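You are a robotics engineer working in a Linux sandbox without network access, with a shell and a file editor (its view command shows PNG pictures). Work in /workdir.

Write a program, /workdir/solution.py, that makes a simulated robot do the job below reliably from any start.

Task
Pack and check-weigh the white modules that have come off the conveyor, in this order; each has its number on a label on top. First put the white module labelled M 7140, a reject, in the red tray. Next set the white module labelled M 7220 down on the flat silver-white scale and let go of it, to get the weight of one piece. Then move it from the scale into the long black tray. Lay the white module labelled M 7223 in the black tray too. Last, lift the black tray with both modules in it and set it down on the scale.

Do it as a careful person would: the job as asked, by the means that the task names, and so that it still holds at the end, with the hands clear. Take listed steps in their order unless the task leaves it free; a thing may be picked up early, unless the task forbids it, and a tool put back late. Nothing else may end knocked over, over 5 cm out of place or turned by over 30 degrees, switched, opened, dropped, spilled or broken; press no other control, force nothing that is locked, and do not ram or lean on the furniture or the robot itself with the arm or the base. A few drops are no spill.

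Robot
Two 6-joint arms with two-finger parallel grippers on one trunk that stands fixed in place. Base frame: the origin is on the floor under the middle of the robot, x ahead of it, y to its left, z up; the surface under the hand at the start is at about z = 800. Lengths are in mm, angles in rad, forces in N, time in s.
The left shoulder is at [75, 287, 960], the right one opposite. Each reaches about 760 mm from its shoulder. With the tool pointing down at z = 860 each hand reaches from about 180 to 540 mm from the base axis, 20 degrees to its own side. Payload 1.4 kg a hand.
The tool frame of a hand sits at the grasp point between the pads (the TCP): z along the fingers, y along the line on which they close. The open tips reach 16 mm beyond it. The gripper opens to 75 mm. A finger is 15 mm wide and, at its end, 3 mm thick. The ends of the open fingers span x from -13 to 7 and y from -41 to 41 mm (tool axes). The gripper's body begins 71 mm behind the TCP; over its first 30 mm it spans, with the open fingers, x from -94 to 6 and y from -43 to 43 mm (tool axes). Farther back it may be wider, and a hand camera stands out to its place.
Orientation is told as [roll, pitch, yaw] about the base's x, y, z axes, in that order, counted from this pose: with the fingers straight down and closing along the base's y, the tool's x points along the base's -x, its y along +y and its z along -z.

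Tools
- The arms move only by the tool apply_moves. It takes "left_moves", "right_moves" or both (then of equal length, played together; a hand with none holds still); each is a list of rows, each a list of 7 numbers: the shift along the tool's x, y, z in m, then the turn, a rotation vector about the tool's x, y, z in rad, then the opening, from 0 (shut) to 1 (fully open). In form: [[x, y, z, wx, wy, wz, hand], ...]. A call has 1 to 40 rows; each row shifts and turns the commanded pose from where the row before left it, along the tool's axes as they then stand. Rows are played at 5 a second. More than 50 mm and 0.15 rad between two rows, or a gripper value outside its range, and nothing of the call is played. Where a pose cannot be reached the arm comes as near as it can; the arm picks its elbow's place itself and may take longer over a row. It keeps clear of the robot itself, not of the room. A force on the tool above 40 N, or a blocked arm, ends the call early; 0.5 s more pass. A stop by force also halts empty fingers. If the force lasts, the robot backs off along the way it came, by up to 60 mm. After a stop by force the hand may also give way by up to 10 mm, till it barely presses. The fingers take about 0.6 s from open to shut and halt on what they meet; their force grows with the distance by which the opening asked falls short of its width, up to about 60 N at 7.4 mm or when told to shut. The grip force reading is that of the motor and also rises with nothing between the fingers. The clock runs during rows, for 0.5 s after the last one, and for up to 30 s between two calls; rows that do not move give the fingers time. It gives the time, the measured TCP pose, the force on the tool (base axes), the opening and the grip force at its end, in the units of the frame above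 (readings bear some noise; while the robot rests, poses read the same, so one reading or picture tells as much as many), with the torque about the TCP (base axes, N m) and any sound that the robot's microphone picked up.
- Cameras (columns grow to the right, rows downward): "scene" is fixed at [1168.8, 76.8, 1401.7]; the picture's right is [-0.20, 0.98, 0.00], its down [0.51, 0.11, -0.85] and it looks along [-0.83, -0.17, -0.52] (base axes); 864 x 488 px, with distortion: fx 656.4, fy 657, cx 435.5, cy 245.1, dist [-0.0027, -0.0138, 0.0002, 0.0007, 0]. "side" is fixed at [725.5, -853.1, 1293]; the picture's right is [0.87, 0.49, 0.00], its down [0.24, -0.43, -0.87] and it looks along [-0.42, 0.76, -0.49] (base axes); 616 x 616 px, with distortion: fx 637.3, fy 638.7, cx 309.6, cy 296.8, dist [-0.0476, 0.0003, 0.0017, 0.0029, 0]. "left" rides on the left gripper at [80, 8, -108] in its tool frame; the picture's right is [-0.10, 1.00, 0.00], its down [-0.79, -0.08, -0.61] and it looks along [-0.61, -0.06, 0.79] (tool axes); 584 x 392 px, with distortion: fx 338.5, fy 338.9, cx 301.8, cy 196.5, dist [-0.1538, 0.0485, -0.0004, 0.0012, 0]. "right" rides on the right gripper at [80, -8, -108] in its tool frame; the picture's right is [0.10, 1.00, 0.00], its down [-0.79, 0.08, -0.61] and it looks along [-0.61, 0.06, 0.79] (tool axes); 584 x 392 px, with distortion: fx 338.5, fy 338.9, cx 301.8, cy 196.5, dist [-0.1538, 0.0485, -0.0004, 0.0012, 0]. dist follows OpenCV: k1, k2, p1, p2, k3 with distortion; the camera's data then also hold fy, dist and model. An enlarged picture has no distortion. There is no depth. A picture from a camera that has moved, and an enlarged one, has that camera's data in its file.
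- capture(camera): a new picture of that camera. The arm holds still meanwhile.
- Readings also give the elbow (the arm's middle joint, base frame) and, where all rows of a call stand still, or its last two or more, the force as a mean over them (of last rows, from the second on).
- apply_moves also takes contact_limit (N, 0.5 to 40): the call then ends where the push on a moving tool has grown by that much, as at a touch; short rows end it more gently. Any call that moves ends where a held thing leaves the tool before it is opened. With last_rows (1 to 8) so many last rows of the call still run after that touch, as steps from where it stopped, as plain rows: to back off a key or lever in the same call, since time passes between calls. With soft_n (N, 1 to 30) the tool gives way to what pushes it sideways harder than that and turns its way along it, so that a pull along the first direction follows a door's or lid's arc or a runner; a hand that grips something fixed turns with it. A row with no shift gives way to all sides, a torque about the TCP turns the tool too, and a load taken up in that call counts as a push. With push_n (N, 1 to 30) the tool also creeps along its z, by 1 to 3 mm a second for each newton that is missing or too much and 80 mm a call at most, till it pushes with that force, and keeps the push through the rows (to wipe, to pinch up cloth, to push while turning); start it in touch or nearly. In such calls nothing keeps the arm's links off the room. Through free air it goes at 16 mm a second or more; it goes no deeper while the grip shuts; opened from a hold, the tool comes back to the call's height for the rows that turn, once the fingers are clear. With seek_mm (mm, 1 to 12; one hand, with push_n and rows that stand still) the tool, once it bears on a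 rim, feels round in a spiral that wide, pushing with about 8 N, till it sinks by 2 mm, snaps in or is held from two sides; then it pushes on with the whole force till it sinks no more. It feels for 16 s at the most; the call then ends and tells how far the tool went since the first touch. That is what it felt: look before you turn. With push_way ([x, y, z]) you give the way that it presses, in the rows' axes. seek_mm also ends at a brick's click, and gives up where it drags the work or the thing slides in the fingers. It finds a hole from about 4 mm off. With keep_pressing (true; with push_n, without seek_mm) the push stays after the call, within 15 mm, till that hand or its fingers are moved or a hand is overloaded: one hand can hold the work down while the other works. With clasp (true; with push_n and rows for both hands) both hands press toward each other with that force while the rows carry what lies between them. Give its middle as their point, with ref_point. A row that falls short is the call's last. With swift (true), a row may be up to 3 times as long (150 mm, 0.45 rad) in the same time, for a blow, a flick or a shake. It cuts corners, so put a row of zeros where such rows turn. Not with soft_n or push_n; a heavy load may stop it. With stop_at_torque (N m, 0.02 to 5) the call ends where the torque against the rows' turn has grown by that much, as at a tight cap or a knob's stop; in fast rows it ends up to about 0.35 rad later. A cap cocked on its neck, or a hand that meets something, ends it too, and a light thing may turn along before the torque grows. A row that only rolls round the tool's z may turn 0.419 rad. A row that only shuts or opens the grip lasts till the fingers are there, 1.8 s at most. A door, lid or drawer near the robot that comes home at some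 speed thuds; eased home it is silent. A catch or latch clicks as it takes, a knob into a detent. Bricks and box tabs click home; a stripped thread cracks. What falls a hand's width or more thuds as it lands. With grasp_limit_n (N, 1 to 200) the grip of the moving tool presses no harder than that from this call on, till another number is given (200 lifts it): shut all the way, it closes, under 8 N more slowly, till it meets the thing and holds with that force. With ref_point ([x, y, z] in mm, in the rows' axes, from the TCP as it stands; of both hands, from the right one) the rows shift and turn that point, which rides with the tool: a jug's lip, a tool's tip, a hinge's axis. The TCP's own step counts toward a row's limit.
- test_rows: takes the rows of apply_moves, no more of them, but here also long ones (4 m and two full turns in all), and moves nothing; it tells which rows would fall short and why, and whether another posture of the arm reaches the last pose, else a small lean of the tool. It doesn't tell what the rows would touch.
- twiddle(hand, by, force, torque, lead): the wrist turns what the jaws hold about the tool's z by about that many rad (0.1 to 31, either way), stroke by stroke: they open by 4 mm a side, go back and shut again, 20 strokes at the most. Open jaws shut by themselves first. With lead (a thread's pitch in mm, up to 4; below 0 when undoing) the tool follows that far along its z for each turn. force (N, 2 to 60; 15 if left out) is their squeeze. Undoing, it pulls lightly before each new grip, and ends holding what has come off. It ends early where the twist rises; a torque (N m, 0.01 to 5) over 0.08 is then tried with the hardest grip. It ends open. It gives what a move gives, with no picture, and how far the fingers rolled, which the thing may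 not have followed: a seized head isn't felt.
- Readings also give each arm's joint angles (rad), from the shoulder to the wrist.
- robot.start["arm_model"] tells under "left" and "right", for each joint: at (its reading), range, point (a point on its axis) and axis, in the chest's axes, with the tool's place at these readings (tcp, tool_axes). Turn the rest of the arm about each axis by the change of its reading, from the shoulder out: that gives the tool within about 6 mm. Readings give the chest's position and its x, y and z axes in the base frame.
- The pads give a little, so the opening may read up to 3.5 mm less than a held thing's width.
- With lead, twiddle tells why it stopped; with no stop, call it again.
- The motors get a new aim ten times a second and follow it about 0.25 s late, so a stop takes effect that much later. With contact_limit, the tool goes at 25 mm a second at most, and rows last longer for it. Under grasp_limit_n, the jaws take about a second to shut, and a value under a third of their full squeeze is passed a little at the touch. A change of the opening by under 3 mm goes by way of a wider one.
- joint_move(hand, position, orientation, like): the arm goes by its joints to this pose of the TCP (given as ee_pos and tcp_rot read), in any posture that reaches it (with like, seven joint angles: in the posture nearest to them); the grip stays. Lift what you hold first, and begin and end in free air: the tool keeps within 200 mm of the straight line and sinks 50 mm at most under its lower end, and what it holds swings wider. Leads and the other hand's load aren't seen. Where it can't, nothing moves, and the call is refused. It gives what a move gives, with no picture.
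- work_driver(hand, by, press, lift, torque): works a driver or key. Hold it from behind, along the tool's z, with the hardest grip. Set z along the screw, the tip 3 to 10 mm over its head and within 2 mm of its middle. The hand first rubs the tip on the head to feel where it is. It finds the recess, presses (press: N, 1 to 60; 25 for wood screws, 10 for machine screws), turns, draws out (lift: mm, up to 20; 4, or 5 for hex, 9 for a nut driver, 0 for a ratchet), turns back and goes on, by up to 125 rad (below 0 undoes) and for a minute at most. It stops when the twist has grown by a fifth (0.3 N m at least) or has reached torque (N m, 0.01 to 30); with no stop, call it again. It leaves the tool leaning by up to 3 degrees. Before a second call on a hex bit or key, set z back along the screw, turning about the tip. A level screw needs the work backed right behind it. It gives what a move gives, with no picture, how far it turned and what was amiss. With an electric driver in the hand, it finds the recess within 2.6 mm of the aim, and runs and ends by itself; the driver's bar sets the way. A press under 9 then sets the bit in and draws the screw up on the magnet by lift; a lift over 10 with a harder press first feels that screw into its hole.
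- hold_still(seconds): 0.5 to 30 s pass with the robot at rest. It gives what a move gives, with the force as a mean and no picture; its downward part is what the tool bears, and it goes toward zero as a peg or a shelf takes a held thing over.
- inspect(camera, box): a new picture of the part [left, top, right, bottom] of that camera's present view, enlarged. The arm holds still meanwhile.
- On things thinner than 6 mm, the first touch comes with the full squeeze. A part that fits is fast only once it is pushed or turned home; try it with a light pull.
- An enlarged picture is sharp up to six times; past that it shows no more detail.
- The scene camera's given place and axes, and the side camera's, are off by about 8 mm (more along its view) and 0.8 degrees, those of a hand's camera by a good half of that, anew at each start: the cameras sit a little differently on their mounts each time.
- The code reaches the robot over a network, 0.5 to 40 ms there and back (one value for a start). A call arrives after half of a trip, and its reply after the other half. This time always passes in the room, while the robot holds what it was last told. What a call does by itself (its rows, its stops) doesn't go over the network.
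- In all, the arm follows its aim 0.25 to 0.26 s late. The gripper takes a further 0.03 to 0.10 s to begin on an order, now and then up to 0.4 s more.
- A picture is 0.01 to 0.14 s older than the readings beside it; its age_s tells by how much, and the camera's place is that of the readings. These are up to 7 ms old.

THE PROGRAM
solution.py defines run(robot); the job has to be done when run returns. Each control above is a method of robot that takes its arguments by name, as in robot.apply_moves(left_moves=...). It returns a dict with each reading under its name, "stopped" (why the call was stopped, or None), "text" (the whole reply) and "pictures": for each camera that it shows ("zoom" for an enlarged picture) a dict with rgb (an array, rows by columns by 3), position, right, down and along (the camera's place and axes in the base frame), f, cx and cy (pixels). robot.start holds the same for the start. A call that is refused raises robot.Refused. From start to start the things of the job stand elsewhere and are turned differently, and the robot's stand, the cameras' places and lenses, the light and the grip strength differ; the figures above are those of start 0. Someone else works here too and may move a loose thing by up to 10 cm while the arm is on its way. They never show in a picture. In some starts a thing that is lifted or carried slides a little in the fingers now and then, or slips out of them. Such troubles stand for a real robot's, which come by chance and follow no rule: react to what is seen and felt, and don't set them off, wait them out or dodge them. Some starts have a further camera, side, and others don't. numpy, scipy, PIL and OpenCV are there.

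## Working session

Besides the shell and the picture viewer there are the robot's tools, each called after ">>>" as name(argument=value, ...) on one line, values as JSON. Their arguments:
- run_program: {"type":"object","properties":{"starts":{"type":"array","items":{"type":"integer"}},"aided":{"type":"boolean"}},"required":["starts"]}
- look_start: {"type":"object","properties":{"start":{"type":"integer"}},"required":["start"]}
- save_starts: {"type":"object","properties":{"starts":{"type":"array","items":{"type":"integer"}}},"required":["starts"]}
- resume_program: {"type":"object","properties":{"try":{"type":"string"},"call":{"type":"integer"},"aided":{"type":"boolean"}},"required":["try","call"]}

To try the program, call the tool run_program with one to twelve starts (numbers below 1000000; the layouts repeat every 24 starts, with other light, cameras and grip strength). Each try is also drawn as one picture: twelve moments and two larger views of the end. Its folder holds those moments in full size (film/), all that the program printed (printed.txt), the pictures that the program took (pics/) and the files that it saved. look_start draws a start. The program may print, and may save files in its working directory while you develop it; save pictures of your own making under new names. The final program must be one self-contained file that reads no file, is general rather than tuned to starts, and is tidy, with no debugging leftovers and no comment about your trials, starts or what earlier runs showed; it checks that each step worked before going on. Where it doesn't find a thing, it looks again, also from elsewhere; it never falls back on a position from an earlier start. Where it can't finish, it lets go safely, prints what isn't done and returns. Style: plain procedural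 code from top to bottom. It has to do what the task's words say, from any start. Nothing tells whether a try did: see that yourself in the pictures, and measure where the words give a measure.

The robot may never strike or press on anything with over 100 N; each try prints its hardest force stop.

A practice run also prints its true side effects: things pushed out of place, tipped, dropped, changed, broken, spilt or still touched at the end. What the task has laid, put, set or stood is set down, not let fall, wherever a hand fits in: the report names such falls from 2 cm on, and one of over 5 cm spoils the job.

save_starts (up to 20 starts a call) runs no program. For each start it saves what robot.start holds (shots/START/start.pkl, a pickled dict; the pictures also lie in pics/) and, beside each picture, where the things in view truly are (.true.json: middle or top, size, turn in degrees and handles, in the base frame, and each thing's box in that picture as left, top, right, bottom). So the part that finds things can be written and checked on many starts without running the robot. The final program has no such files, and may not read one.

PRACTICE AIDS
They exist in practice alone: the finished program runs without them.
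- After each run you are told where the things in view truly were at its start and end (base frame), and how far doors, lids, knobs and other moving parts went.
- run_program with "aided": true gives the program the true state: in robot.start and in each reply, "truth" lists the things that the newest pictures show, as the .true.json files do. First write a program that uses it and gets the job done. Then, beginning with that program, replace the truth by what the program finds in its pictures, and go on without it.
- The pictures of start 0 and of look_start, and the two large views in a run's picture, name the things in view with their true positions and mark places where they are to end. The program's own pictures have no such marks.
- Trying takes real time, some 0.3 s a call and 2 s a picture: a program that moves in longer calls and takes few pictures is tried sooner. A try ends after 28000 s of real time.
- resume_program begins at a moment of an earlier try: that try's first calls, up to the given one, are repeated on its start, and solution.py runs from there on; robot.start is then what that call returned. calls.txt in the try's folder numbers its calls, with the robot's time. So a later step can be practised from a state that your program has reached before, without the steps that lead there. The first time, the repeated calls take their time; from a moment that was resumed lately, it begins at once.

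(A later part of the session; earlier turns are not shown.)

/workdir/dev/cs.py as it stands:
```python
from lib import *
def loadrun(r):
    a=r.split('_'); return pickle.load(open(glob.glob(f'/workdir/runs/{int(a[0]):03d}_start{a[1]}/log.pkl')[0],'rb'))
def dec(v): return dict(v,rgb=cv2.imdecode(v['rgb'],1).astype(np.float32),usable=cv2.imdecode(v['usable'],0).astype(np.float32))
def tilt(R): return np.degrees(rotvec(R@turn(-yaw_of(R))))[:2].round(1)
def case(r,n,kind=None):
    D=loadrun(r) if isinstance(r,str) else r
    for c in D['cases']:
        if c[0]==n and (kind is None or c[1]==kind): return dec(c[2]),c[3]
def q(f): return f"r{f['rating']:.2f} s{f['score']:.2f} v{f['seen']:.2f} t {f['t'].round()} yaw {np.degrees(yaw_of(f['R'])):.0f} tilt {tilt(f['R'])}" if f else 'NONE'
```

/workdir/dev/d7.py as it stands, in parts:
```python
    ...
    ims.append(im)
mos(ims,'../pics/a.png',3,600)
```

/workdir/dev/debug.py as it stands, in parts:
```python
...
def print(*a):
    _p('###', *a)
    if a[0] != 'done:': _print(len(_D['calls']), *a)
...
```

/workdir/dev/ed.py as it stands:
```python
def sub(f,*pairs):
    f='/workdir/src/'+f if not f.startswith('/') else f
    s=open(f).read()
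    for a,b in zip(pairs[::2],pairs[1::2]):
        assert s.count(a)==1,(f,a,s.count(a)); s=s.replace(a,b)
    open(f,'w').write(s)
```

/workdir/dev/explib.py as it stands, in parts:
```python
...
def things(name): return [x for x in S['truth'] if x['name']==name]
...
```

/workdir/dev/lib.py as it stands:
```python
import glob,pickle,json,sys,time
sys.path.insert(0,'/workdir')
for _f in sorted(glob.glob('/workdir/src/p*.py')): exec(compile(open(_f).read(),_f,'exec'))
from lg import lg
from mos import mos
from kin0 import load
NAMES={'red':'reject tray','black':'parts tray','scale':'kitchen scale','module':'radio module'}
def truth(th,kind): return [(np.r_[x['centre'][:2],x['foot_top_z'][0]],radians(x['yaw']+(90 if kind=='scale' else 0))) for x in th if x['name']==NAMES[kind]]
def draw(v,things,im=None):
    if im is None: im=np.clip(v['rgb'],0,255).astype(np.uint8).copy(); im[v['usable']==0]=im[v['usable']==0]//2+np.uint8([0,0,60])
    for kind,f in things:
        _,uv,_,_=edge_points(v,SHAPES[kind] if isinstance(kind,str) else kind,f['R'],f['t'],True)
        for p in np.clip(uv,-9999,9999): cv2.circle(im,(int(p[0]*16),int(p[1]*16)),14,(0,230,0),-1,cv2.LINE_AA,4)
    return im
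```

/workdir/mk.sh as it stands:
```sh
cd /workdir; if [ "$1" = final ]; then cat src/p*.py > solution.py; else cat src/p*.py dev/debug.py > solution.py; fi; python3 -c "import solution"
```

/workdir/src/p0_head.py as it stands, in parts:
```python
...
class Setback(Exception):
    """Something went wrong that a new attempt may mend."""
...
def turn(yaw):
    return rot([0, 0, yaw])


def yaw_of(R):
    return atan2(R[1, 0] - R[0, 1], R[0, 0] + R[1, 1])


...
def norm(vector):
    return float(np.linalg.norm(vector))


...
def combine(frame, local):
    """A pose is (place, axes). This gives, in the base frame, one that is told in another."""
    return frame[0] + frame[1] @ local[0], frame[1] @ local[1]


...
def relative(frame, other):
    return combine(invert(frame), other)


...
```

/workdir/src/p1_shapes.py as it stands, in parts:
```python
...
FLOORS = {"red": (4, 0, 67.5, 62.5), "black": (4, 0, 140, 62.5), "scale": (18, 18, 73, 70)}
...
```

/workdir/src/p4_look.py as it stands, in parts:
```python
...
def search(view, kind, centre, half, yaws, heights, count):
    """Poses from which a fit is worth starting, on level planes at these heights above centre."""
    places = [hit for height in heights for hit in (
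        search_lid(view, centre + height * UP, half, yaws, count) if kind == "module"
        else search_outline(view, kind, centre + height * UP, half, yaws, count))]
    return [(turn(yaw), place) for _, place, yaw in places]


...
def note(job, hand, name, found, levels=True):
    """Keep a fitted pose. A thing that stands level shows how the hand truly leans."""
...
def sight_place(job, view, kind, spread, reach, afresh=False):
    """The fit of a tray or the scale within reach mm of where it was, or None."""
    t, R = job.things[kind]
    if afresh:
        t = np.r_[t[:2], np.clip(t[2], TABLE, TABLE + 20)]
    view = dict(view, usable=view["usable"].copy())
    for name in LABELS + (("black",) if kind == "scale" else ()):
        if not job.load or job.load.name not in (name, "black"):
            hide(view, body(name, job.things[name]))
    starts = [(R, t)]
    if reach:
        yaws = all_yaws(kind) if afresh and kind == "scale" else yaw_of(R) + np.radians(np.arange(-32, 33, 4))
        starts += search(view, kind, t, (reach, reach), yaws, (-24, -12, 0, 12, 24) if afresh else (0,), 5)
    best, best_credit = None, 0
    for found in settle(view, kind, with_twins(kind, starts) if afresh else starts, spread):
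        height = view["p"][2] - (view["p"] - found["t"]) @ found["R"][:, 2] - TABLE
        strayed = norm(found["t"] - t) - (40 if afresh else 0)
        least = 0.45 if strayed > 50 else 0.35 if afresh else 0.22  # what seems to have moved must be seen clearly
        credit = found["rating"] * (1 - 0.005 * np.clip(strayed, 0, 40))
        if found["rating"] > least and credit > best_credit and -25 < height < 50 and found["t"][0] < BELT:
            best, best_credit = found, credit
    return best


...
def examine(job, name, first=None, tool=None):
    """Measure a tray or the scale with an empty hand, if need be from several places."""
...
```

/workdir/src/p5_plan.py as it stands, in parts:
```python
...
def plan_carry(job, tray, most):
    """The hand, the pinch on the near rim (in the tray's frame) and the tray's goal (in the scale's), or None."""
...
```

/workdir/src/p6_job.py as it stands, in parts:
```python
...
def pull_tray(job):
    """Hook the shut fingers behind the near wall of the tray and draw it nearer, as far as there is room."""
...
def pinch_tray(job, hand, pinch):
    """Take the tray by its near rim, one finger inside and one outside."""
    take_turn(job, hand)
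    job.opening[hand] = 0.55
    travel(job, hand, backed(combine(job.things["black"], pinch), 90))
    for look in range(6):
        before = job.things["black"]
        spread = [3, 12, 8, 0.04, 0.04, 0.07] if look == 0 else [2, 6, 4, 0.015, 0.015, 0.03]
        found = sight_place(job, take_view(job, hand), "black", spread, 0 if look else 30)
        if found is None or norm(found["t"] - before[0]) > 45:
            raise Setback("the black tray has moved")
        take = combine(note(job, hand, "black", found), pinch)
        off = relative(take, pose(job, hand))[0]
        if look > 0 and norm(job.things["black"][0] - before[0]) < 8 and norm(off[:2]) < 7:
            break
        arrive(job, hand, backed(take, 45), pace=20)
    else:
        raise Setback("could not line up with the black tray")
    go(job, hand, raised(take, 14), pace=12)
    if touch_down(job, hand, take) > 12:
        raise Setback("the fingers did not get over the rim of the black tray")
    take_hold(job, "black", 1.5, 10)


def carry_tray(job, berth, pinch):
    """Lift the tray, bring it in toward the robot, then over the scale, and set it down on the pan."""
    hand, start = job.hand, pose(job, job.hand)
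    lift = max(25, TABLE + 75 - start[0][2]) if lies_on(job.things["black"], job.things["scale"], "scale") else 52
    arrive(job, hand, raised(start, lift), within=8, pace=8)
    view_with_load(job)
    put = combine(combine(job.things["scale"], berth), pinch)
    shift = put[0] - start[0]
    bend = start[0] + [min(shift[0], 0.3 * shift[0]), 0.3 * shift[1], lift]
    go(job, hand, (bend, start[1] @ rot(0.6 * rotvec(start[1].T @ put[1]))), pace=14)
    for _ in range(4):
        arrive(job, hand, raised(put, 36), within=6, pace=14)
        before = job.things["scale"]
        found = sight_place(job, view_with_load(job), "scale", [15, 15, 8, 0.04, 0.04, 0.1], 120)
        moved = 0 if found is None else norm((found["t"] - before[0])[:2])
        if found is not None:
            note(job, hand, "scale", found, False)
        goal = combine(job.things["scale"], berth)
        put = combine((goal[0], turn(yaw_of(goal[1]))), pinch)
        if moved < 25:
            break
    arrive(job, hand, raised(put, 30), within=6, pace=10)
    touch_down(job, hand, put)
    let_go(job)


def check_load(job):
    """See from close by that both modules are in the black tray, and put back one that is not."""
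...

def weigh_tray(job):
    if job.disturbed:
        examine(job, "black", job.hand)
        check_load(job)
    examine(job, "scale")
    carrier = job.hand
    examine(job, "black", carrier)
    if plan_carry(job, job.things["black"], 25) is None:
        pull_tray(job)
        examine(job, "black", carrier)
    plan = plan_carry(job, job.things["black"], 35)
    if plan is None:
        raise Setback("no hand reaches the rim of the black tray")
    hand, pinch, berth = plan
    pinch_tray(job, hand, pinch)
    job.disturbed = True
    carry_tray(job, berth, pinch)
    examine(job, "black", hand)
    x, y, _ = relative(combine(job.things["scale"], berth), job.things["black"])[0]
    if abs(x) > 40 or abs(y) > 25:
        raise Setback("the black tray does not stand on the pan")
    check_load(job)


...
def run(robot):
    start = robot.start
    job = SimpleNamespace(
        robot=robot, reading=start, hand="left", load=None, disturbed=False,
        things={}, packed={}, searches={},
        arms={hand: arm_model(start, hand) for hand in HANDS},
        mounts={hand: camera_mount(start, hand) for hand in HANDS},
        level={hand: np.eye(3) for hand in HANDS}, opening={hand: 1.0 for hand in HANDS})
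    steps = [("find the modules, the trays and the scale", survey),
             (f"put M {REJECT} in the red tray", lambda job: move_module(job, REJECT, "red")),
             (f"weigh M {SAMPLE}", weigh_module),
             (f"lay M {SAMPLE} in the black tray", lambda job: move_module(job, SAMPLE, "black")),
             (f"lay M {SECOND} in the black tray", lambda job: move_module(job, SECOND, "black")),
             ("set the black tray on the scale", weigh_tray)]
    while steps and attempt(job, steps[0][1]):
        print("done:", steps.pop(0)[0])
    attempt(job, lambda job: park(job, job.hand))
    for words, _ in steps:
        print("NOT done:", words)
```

View /workdir/pics/scale.png

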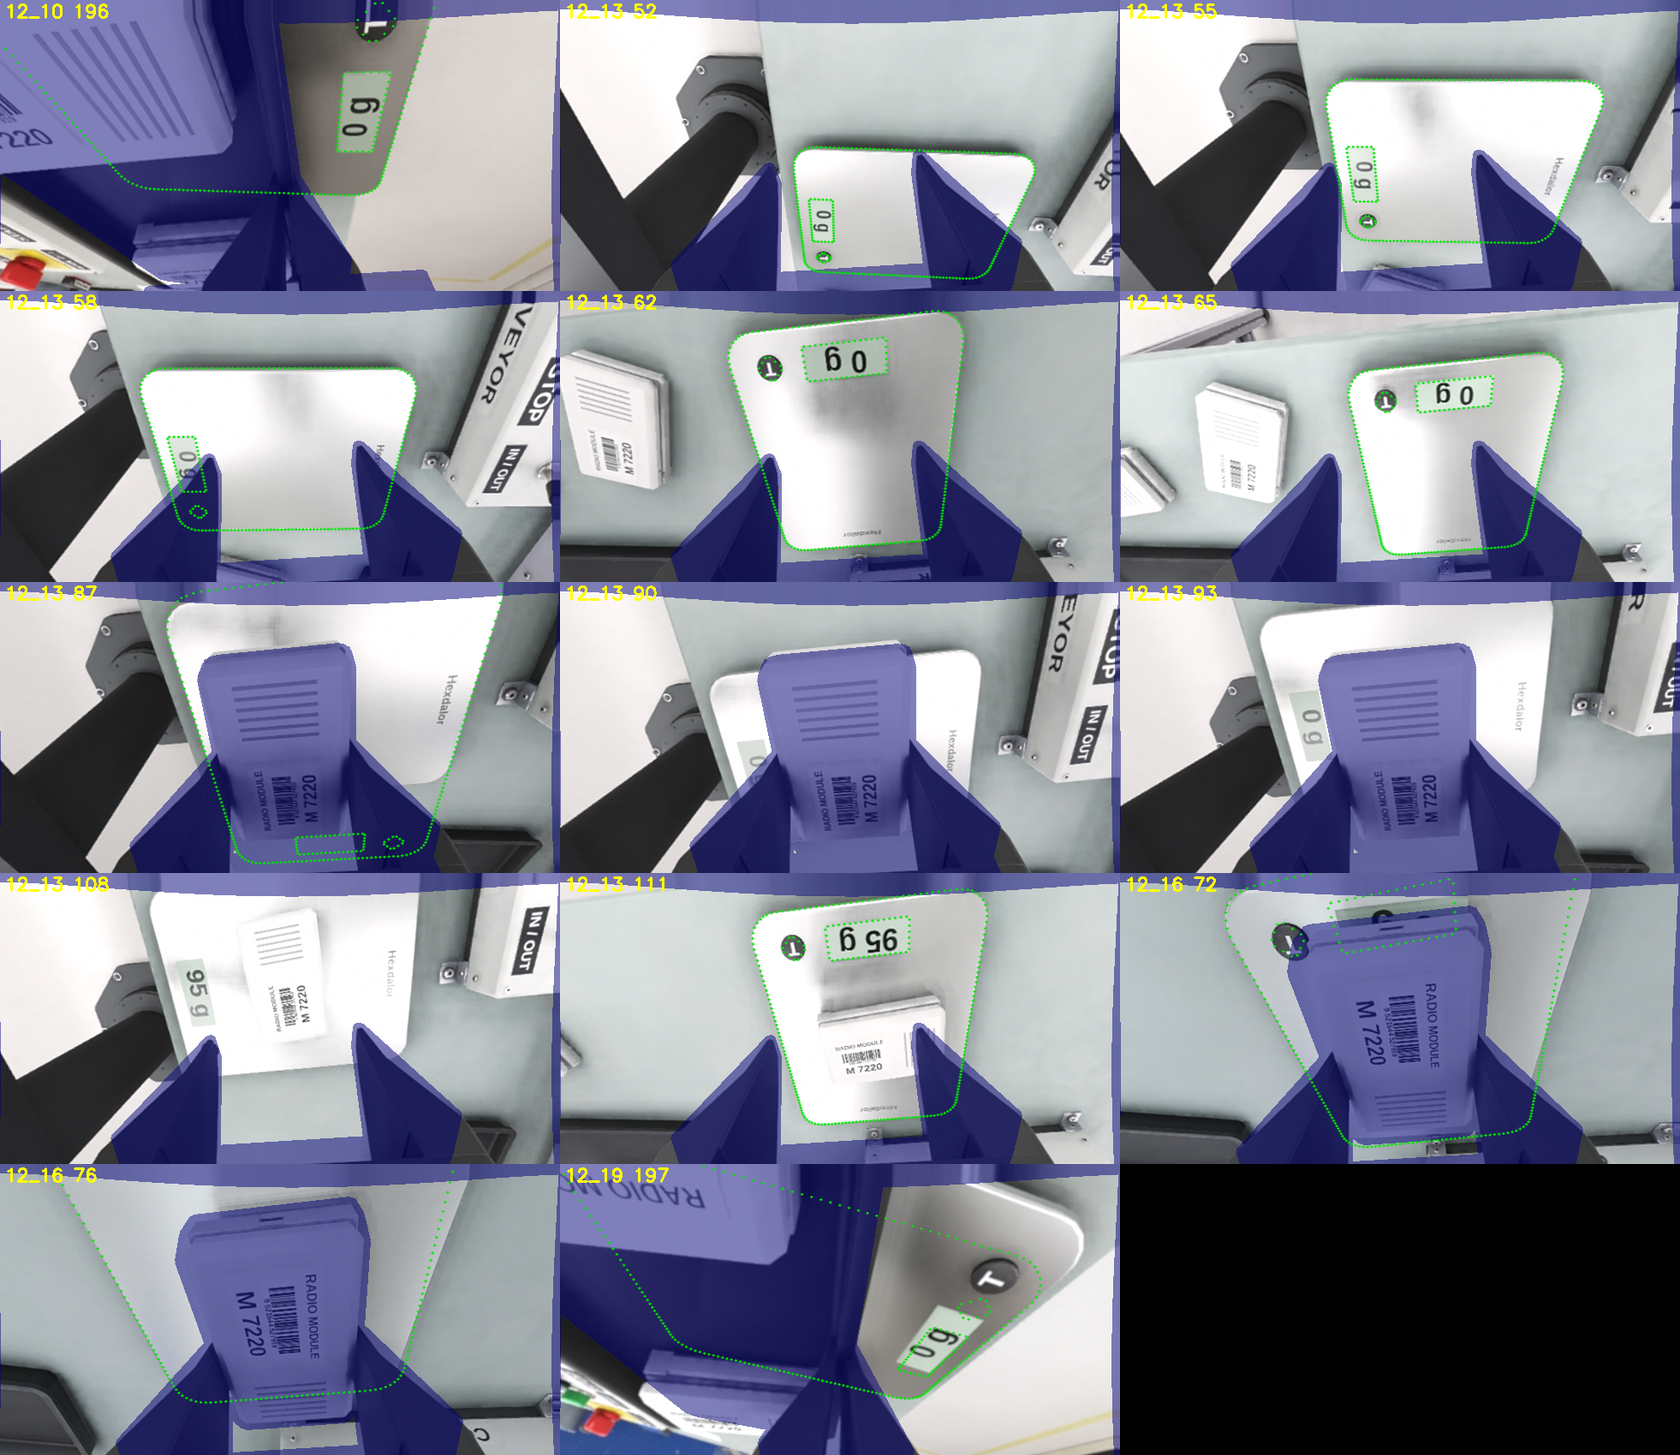

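```bash
cd /workdir/dev; python3 - <<'E'
from ed import sub
sub('p4_look.py','''        starts += search(view, kind, t, (reach, reach), yaws, (-24, -12, 0, 12, 24) if afresh else (0,), 5)
''','''        heights = [z for z in (-24, -12, 0, 12, 24) if abs(z) < 2 * spread[2]]
        starts += search(view, kind, t, (reach, reach), yaws, heights, 5)
''','0.35 if afresh else 0.22','0.35 if afresh else 0.24')
sub('p6_job.py','''        moved = 0 if found is None else norm((found["t"] - before[0])[:2])
        if found is not None:
            note(job, hand, "scale", found, False)
        goal = combine(job.things["scale"], berth)
        put = combine((goal[0], turn(yaw_of(goal[1]))), pinch)
        if moved < 25:
            break
''','''        if found is None or found["rating"] < 0.35:
            break
        goal = combine(note(job, hand, "scale", found, False), berth)
        put = combine((goal[0], turn(yaw_of(goal[1]))), pinch)
        if norm((found["t"] - before[0])[:2]) < 25:
            break
''','''def weigh_tray(job):
    if job.disturbed:
        examine(job, "black", job.hand)
        check_load(job)
    examine(job, "scale")
    carrier = job.hand
    examine(job, "black", carrier)
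    if plan_carry(job, job.things["black"], 25) is None:
        pull_tray(job)
        examine(job, "black", carrier)
''','''def move_tray(job):
    if plan_carry(job, job.things["black"], 25) is None:
        carrier = job.hand
        pull_tray(job)
        examine(job, "black", carrier)
''','''    job.disturbed = True
    carry_tray(job, berth, pinch)
    examine(job, "black", hand)
    x, y, _ = relative(combine(job.things["scale"], berth), job.things["black"])[0]
    if abs(x) > 40 or abs(y) > 25:
        raise Setback("the black tray does not stand on the pan")
    check_load(job)
''','''    job.tray_lifted = True
    carry_tray(job, berth, pinch)


def weigh_tray(job):
    """Move the tray till it is seen to stand across the pan with both modules in it."""
    for _ in range(3):
        examine(job, "scale")
        examine(job, "black", job.hand)
        if job.tray_lifted:
            (x, y, _), R = relative(job.things["scale"], job.things["black"])
            check_load(job)
            if abs(x - FLOORS["scale"][1]) < 25 and abs(y) < 40 and abs(R[0, 0]) < 0.4:
                return
        move_tray(job)
    raise Setback("the black tray does not stand on the pan")
''','disturbed=False','tray_lifted=False')
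E
python3 bp.py scale 9_8 12_10 12_19 12_16 12_23; time python3 bp.py black 9_2 9_5 9_7 9_8 9_9 9_10 9_11 12_4 12_10 12_13 12_14 12_16 12_19 12_21 12_23
```

```text
12_10 196 scale 120 r0.54 s0.81 v0.38 t [454. 335. 799.] yaw 1 tilt [ 0.4 -1.9] err [ 5.  5. -1.] 1 | was r0.30 [  5. -17.  -5.]
12_19 197 scale 120 r0.53 s0.70 v0.45 t [468. 158. 811.] yaw -6 tilt [1.1 1.4] err [-12.   1.  11.] -6 | was None
12_16 72 scale 120 r0.30 s0.46 v0.33 t [474. 270. 792.] yaw 5 tilt [ 0. -0.] err [-6.  5. -8.] 5 | was r0.27 [-6.  5. -8.]
12_16 76 scale 0 r0.28 s0.56 v0.25 t [474. 265. 794.] yaw 5 tilt [-0.1 -0. ] err [-6.  0. -6.] 5 | was r0.29 [-6.  0. -6.]
32 cases; ratings afresh [0.51 0.56 0.63 0.67] other [0.28 0.3  0.45 0.52]
9_2 101 black 0 NONE None | was None
9_2 124 black 130 r0.63 s0.76 v0.63 t [601. -26. 794.] yaw 94 tilt [-0.7 -1. ] err [-2.  5. -6.] 3 | was r0.60 [-8.  6. -1.]
9_2 157 black 130 r0.41 s0.75 v0.51 t [600. -79. 820.] yaw 92 tilt [-4.  -1.1] err [ -3. -48.  20.] 1 | was r0.60 [ -6. -45.  23.]
9_2 161 black 30 r0.45 s0.61 v0.37 t [604. -73. 834.] yaw 93 tilt [ 1.5 -1.3] err [  1. -42.  34.] 2 | was None
9_2 170 black 130 r0.52 s0.73 v0.62 t [596. -74. 818.] yaw 91 tilt [-4.5  0.1] err [ -7. -43.  18.] 0 | was r0.63 [ -7. -43.  18.]
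9_2 173 black 30 r0.53 s0.62 v0.50 t [600. -65. 830.] yaw 91 tilt [-0.2 -1.1] err [ -3. -34.  30.] -0 | was r0.55 [ -4. -13.  29.]
9_8 133 black 120 r0.31 s0.63 v0.39 t [620.  23. 796.] yaw 67 tilt [-0.   0.1] err [ 1.  1. -4.] -0 | was r0.48 [ 1.  1. -4.]
9_8 135 black 0 NONE None | was None
9_8 138 black 120 r0.33 s0.64 v0.42 t [620.  24. 796.] yaw 67 tilt [-0. -0.] err [ 1.  2. -4.] -0 | was r0.49 [ 1.  2. -4.]
9_9 167 black 120 r0.31 s0.58 v0.46 t [603. -28. 808.] yaw 93 tilt [-0.1  0. ] err [-5.  3.  8.] 3 | was r0.46 [-5.  4.  8.]
9_9 170 black 0 r0.31 s0.50 v0.23 t [605. -29. 810.] yaw 92 tilt [-0.1 -0.1] err [-3.  2. 10.] 2 | was r0.33 [-3.  2. 10.]
12_4 173 black 120 r0.31 s0.56 v0.42 t [630. 133. 804.] yaw 93 tilt [0.1 0. ] err [ -0. -10.   4.] 3 | was r0.31 [ -0. -10.   4.]
12_10 153 black 0 r0.31 s0.47 v0.36 t [614.  36. 804.] yaw 38 tilt [0.1 0.2] err [-2.  5.  4.] -1 | was r0.31 [-2.  5.  4.]
12_13 182 black 0 r0.28 s0.36 v0.51 t [632. -90. 808.] yaw 76 tilt [-0.  -0.6] err [-2.  0.  8.] -5 | was r0.28 [-2.  0.  8.]
12_14 151 black 120 r0.30 s0.60 v0.42 t [633.  70. 793.] yaw 89 tilt [0.1 0.1] err [ 3. -9. -7.] -1 | was r0.30 [ 3. -9. -7.]
12_16 90 black 130 r0.62 s0.68 v0.89 t [593. -48. 771.] yaw 76 tilt [2.5 3.7] err [ -3.  25. -29.] 1 | was None
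12_16 97 black 130 r0.62 s0.68 v0.88 t [593. -49. 771.] yaw 76 tilt [2.6 3.8] err [ -3.  24. -29.] 1 | was r0.50 [-51.  24.   1.]
12_16 181 black 120 r0.28 s0.62 v0.32 t [590. -70. 800.] yaw 78 tilt [-0.1  0. ] err [-6.  3.  0.] 3 | was r0.28 [-6.  3.  0.]
12_19 106 black 120 r0.28 s0.57 v0.56 t [ 572. -130.  796.] yaw 90 tilt [-0.  0.] err [-5.  3. -4.] -0 | was r0.28 [-5.  3. -4.]
12_19 123 black 20 r0.32 s0.60 v0.63 t [ 569. -130.  798.] yaw 90 tilt [-0.2  0.7] err [-7.  3. -2.] -0 | was r0.32 [-7.  3. -2.]
12_19 150 black 0 r0.29 s0.42 v0.28 t [ 587. -141.  804.] yaw 83 tilt [-0.1 -0. ] err [11. -8.  4.] -7 | was r0.29 [11. -8.  4.]
12_19 207 black 130 NONE None | was None
12_19 216 black 130 NONE None | was None
12_19 223 black 130 NONE None | was None
12_21 164 black 0 r0.27 s0.42 v0.20 t [647. 128. 811.] yaw 93 tilt [-0.1 -0.1] err [ -4. -12.  11.] -0 | was r0.27 [ -4. -12.  11.]
12_23 145 black 120 r0.28 s0.55 v0.37 t [591. -53. 801.] yaw 77 tilt [0.1 0. ] err [2. 7. 1.] -1 | was r0.28 [2. 7. 1.]
12_23 148 black 0 r0.31 s0.52 v0.23 t [593. -54. 802.] yaw 77 tilt [ 0.1 -0.1] err [4. 6. 2.] -1 | was r0.31 [4. 6. 2.]
12_23 161 black 20 r0.31 s0.46 v0.44 t [590. -51. 802.] yaw 77 tilt [-0.2 -0.7] err [1. 9. 2.] -1 | was r0.31 [1. 9. 2.]
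12_23 175 black 30 r0.37 s0.55 v0.42 t [587. -89. 798.] yaw 80 tilt [ 1.  -0.5] err [ -2. -29.  -2.] 2 | was r0.29 [-2.  0.  4.]
248 cases; ratings afresh [0.   0.43 0.56 0.65] other [0.   0.3  0.41 0.52]
real	1m44.002s
user	3m20.700s
sys	0m2.374s
```

View /workdir/pics/black.png

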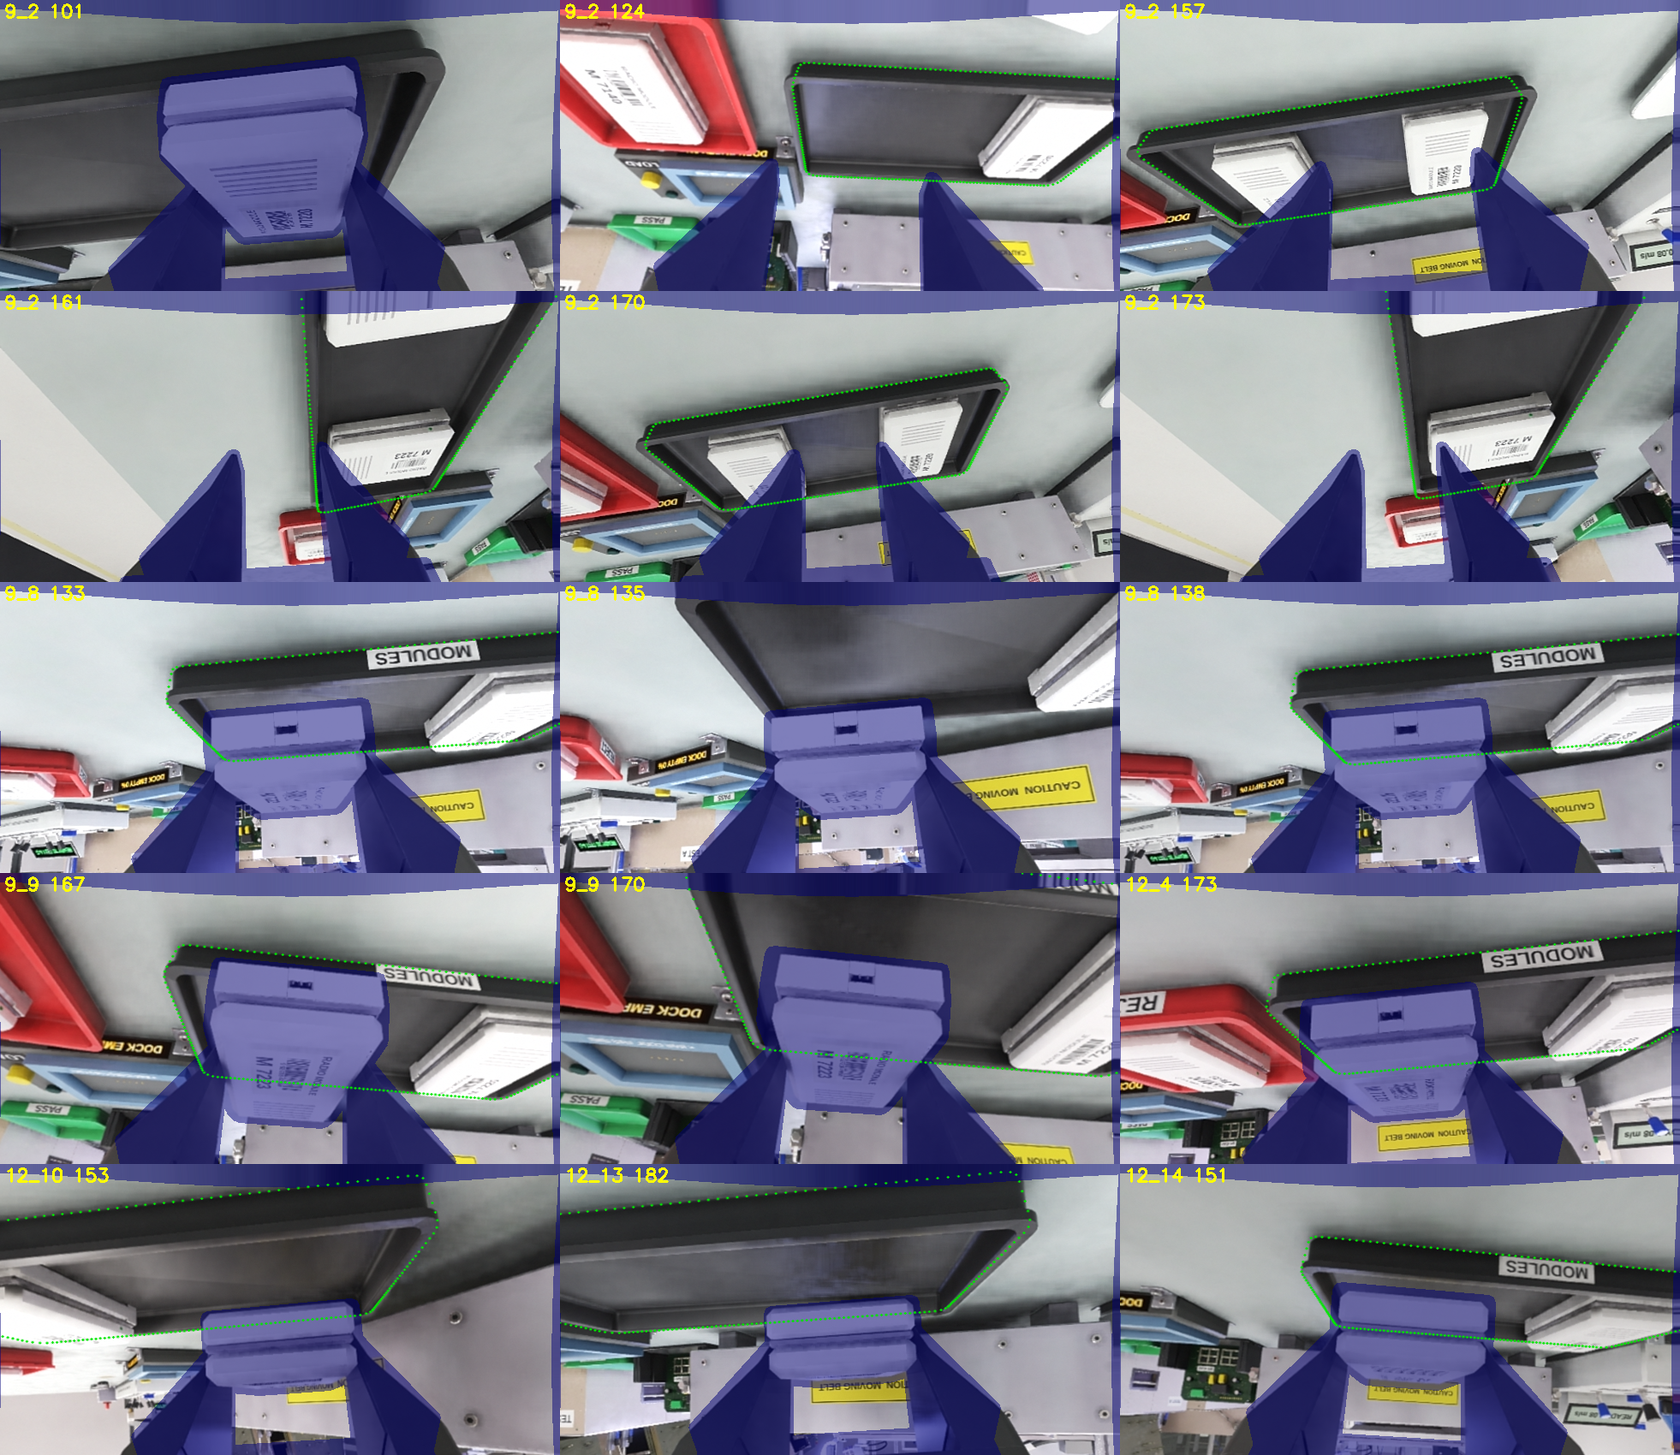

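```bash
cd /workdir/dev; cat > d9.py <<'E'
from cs import *
from multiprocessing import Pool
cv2.setNumThreads(1)
def work(r):
  D=loadrun(r); out=[]
  for n,k,v,a in D['cases']:
    if k!='place' or a[0]!='black' or a[2][1]!=30: continue
    v=dec(v); kind,job,args=a[:3]
    th=[c[2]['truth'] for c in D['calls'][:n] if c[2].get('truth') and truth(c[2]['truth'],kind)]
    T=truth(th[-1],kind)[0]; Rt=turn(T[1])
    f=sight_place(job,v,kind,*args); g=sight_place(job,v,kind,args[0],0)
    e=lambda f: f and f"r{f['rating']:.2f} {(Rt.T@(f['t']-T[0])).round()} {tilt(f['R'])}"
    im=draw(v,[(kind,f)] if f else []); cv2.putText(im,f'{r} {n}',(5,20),0,.7,(255,255,0),2)
    out.append((f"{r} {n} prior {(Rt.T@(job.things[kind][0]-T[0])).round()} | search {e(f)} | plain {e(g)}",im[:340]))
  return out
O=[o for out in Pool(2).map(work,sys.argv[1:],1) for o in out]
for o in O: print(o[0])
mos([o[1] for o in O][-9:],'../pics/a.png',3,560)
E
python3 d9.py 9_5 9_7 9_8 9_9 9_10 9_11 12_4 12_10 12_13 12_14 12_16 12_19 12_21 12_23
```

```text
9_5 154 prior [ 9. -9.  8.] | search r0.69 [ 5. -6.  9.] [ 1.7 -1.1] | plain r0.67 [ 8. -5.  8.] [ 1.9 -1.6]
9_7 145 prior [-8.  4.  7.] | search r0.65 [-7.  4. 11.] [-0.  -0.9] | plain r0.65 [-7.  4. 11.] [-0.  -0.9]
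9_8 185 prior [-7. -2.  1.] | search r0.53 [-14.   1.   3.] [-3.1  1. ] | plain r0.51 [-7.  6. -1.] [0.1 1.4]
9_9 209 prior [-3. -3.  4.] | search r0.61 [-12.  -7.   5.] [0.9 0.1] | plain r0.58 [-4. -6.  3.] [ 1.7 -1.3]
9_11 153 prior [12. -6.  9.] | search r0.75 [11. -4. 13.] [-0.3 -1.1] | plain r0.75 [11. -4. 13.] [-0.3 -1.1]
12_4 201 prior [ 6. -1.  9.] | search r0.69 [ 5. -3.  7.] [ 0.7 -1.4] | plain r0.69 [ 5. -3.  7.] [ 0.6 -1.4]
12_10 173 prior [-1.  4.  3.] | search r0.49 [-1.  6.  5.] [-0.6 -0. ] | plain r0.49 [-1.  6.  5.] [-0.6 -0. ]
12_13 276 prior [-18.   8.   7.] | search r0.72 [-14.  -1.  14.] [-1.8 -1.3] | plain r0.69 [-17.  -1.  14.] [-1.1 -1.6]
12_14 186 prior [ 0. -2.  2.] | search r0.69 [-1. -3.  3.] [ 1.  -0.5] | plain r0.69 [-1. -3.  3.] [ 1.  -0.5]
12_16 229 prior [-23.   3.  -3.] | search r0.78 [-23.   4.   1.] [-0.8  0.5] | plain r0.78 [-23.   4.   1.] [-0.8  0.5]
12_19 176 prior [-5. -1. -2.] | search r0.59 [-5. -7. -2.] [-0.7 -0.6] | plain r0.59 [-5. -7. -2.] [-0.7 -0.6]
12_19 252 prior [-5. -3.  3.] | search r0.84 [-6. -2.  3.] [ 0.5 -0.9] | plain r0.84 [-6. -2.  3.] [ 0.5 -0.9]
12_21 187 prior [-7.  4.  9.] | search r0.69 [-6.  1.  9.] [ 0.3 -1. ] | plain r0.69 [-6.  1.  9.] [ 0.3 -1. ]
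12_23 175 prior [ 0. -4.  8.] | search r0.37 [29.  4. -2.] [ 1.  -0.5] | plain r0.29 [ 0. -2.  4.] [ 1.4 -0.5]
```

View /workdir/pics/a.png

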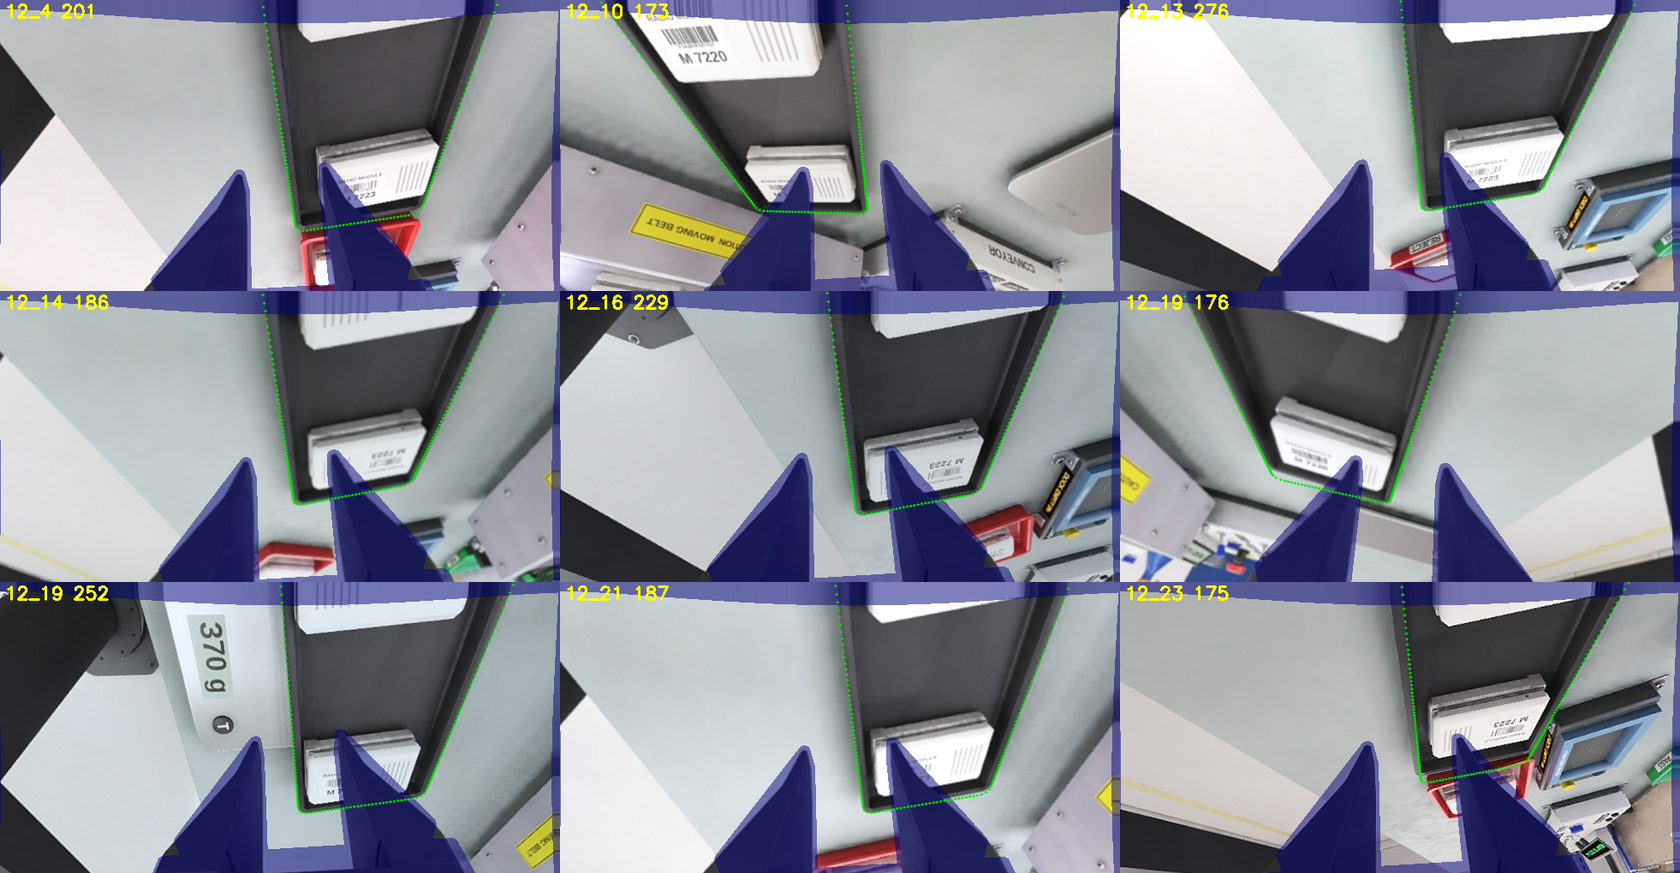

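```bash
cd /workdir/dev; python3 - <<'E'
from ed import sub
sub('p4_look.py','''        strayed = norm(found["t"] - t) - (40 if afresh else 0)
        least = 0.45 if strayed > 50 else 0.35 if afresh else 0.24  # what seems to have moved must be seen clearly
        credit = found["rating"] * (1 - 0.005 * np.clip(strayed, 0, 40))
''','''        shift = R.T @ (found["t"] - t)
        moved = (np.abs(shift) > 2 * np.array(spread[:3]) + 12).any()
        least = 0.45 if moved else 0.35 if afresh else 0.24  # what seems to have moved must be seen clearly
        credit = found["rating"] * (1 - 0.005 * np.clip(norm(shift) - (40 if afresh else 0), 0, 40))
''')
sub('p6_job.py','0 if look else 30)','0 if look else 110)')
E
sed -i 's/f=sight_place(job,v,kind,\*args); g=/f=sight_place(job,v,kind,args[0],110); g=/; s/a\[2\]\[1\]!=30/a[2][1] not in(30,110)/' d9.py; python3 d9.py 9_5 9_7 9_8 9_9 9_10 9_11 12_4 12_10 12_13 12_14 12_16 12_19 12_21 12_23; cd ..; sh mk.sh
```

```text
9_5 154 prior [ 9. -9.  8.] | search r0.69 [ 5. -6.  9.] [ 1.7 -1.1] | plain r0.67 [ 8. -5.  8.] [ 1.9 -1.6]
9_7 145 prior [-8.  4.  7.] | search r0.65 [-7.  4. 11.] [-0.  -0.9] | plain r0.65 [-7.  4. 11.] [-0.  -0.9]
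9_8 185 prior [-7. -2.  1.] | search r0.53 [-14.   1.   3.] [-3.1  1. ] | plain r0.51 [-7.  6. -1.] [0.1 1.4]
9_9 209 prior [-3. -3.  4.] | search r0.61 [-12.  -7.   5.] [0.9 0.1] | plain r0.58 [-4. -6.  3.] [ 1.7 -1.3]
9_11 153 prior [12. -6.  9.] | search r0.75 [11. -4. 13.] [-0.3 -1.1] | plain r0.75 [11. -4. 13.] [-0.3 -1.1]
12_4 201 prior [ 6. -1.  9.] | search r0.69 [ 5. -3.  7.] [ 0.6 -1.4] | plain r0.69 [ 5. -3.  7.] [ 0.6 -1.4]
12_10 173 prior [-1.  4.  3.] | search r0.49 [-1.  6.  5.] [-0.6 -0. ] | plain r0.49 [-1.  6.  5.] [-0.6 -0. ]
12_13 276 prior [-18.   8.   7.] | search r0.69 [-17.  -1.  13.] [-1.4 -2. ] | plain r0.69 [-17.  -1.  14.] [-1.1 -1.6]
12_14 186 prior [ 0. -2.  2.] | search r0.69 [-1. -3.  3.] [ 1.  -0.5] | plain r0.69 [-1. -3.  3.] [ 1.  -0.5]
12_16 229 prior [-23.   3.  -3.] | search r0.78 [-23.   4.   1.] [-0.8  0.5] | plain r0.78 [-23.   4.   1.] [-0.8  0.5]
12_19 176 prior [-5. -1. -2.] | search r0.59 [-5. -7. -2.] [-0.7 -0.6] | plain r0.59 [-5. -7. -2.] [-0.7 -0.6]
12_19 252 prior [-5. -3.  3.] | search r0.84 [-6. -2.  3.] [ 0.5 -0.9] | plain r0.84 [-6. -2.  3.] [ 0.5 -0.9]
12_21 187 prior [-7.  4.  9.] | search r0.69 [-6.  1.  9.] [ 0.3 -1. ] | plain r0.69 [-6.  1.  9.] [ 0.3 -1. ]
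12_23 175 prior [ 0. -4.  8.] | search r0.28 [ 0. -2.  4.] [ 1.3 -0.5] | plain r0.29 [ 0. -2.  4.] [ 1.4 -0.5]
```

```bash
cd /workdir/dev; cat > d10.py <<'E'
from cs import *
from multiprocessing import Pool
cv2.setNumThreads(1)
def work(r):
  D=loadrun(r); out=[]
  for n,k,v,a in D['cases']:
    if k!='place' or a[0]!='black' or a[2][1] not in(30,110): continue
    v=dec(v); kind,job,args=a[:3]; t,R=job.things[kind]; s=f'{r} {n}'
    for d in ([-90,0],[-45,0],[45,0],[90,0],[50,60],[0,-80]):
        sh=R@np.r_[d,0]; J=SimpleNamespace(load=None,things={k:(p+sh*(k in(SAMPLE,SECOND,'black')),S) for k,(p,S) in job.things.items()})
        f=sight_place(J,v,kind,args[0],110)
        s+=' | '+('NONE' if f is None else f"{f['rating']:.2f} {(R.T@(f['t']-t))[:2].round()}")
    out.append(s)
  return out
for out in Pool(2).map(work,sys.argv[1:],1): print(*out,sep='\n')
E
python3 d10.py 9_5 9_8 9_9 12_4 12_10 12_13 12_14 12_16 12_19 12_23
```

```text
9_5 154 | 0.51 [-90.  -3.] | 0.43 [-31.  -3.] | 0.65 [14. -3.] | 0.46 [ 5. -4.] | 0.55 [ 5. -4.] | 0.59 [ 6. -3.]
9_8 185 | NONE | 0.35 [-45.  -0.] | 0.35 [44.  1.] | 0.29 [105.  -9.] | 0.47 [11. -8.] | NONE
9_9 209 | 0.43 [-90.   2.] | 0.36 [-45.   3.] | 0.48 [18.  3.] | NONE | 0.46 [17.  4.] | 0.57 [16.  3.]
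12_4 201 | 0.65 [6. 2.] | 0.54 [-45.   2.] | 0.69 [9. 2.] | 0.53 [9. 2.] | 0.67 [9. 2.] | 0.64 [11.  2.]
12_10 173 | NONE | NONE | 0.29 [45.  2.] | NONE | NONE | NONE
12_13 276 | 0.54 [ 8. -9.] | 0.49 [ 1. -9.] | 0.61 [ 7. -9.] | 0.49 [ 9. -9.] | 0.48 [ -3. -10.] | 0.61 [ 8. -9.]
12_14 186 | 0.48 [-72.   0.] | 0.43 [-45.   0.] | 0.57 [6. 0.] | 0.51 [1. 0.] | 0.56 [3. 0.] | 0.57 [9. 1.]
12_16 229 | 0.54 [-5. -1.] | 0.62 [-2. -1.] | 0.65 [ 0. -1.] | 0.48 [10.  1.] | 0.63 [ 2. -0.] | 0.64 [ 1. -1.]
12_19 176 | 0.26 [-81.  15.] | 0.57 [-14.   8.] | 0.38 [39.  2.] | 0.51 [-15.   8.] | NONE | 0.53 [-18.   8.]
12_19 252 | 0.54 [-90.   0.] | 0.63 [-27.  -0.] | 0.72 [ 5. -0.] | 0.57 [-2. -1.] | 0.68 [-3. -1.] | 0.69 [ 4. -0.]
12_23 175 | NONE | NONE | NONE | NONE | NONE | NONE
```

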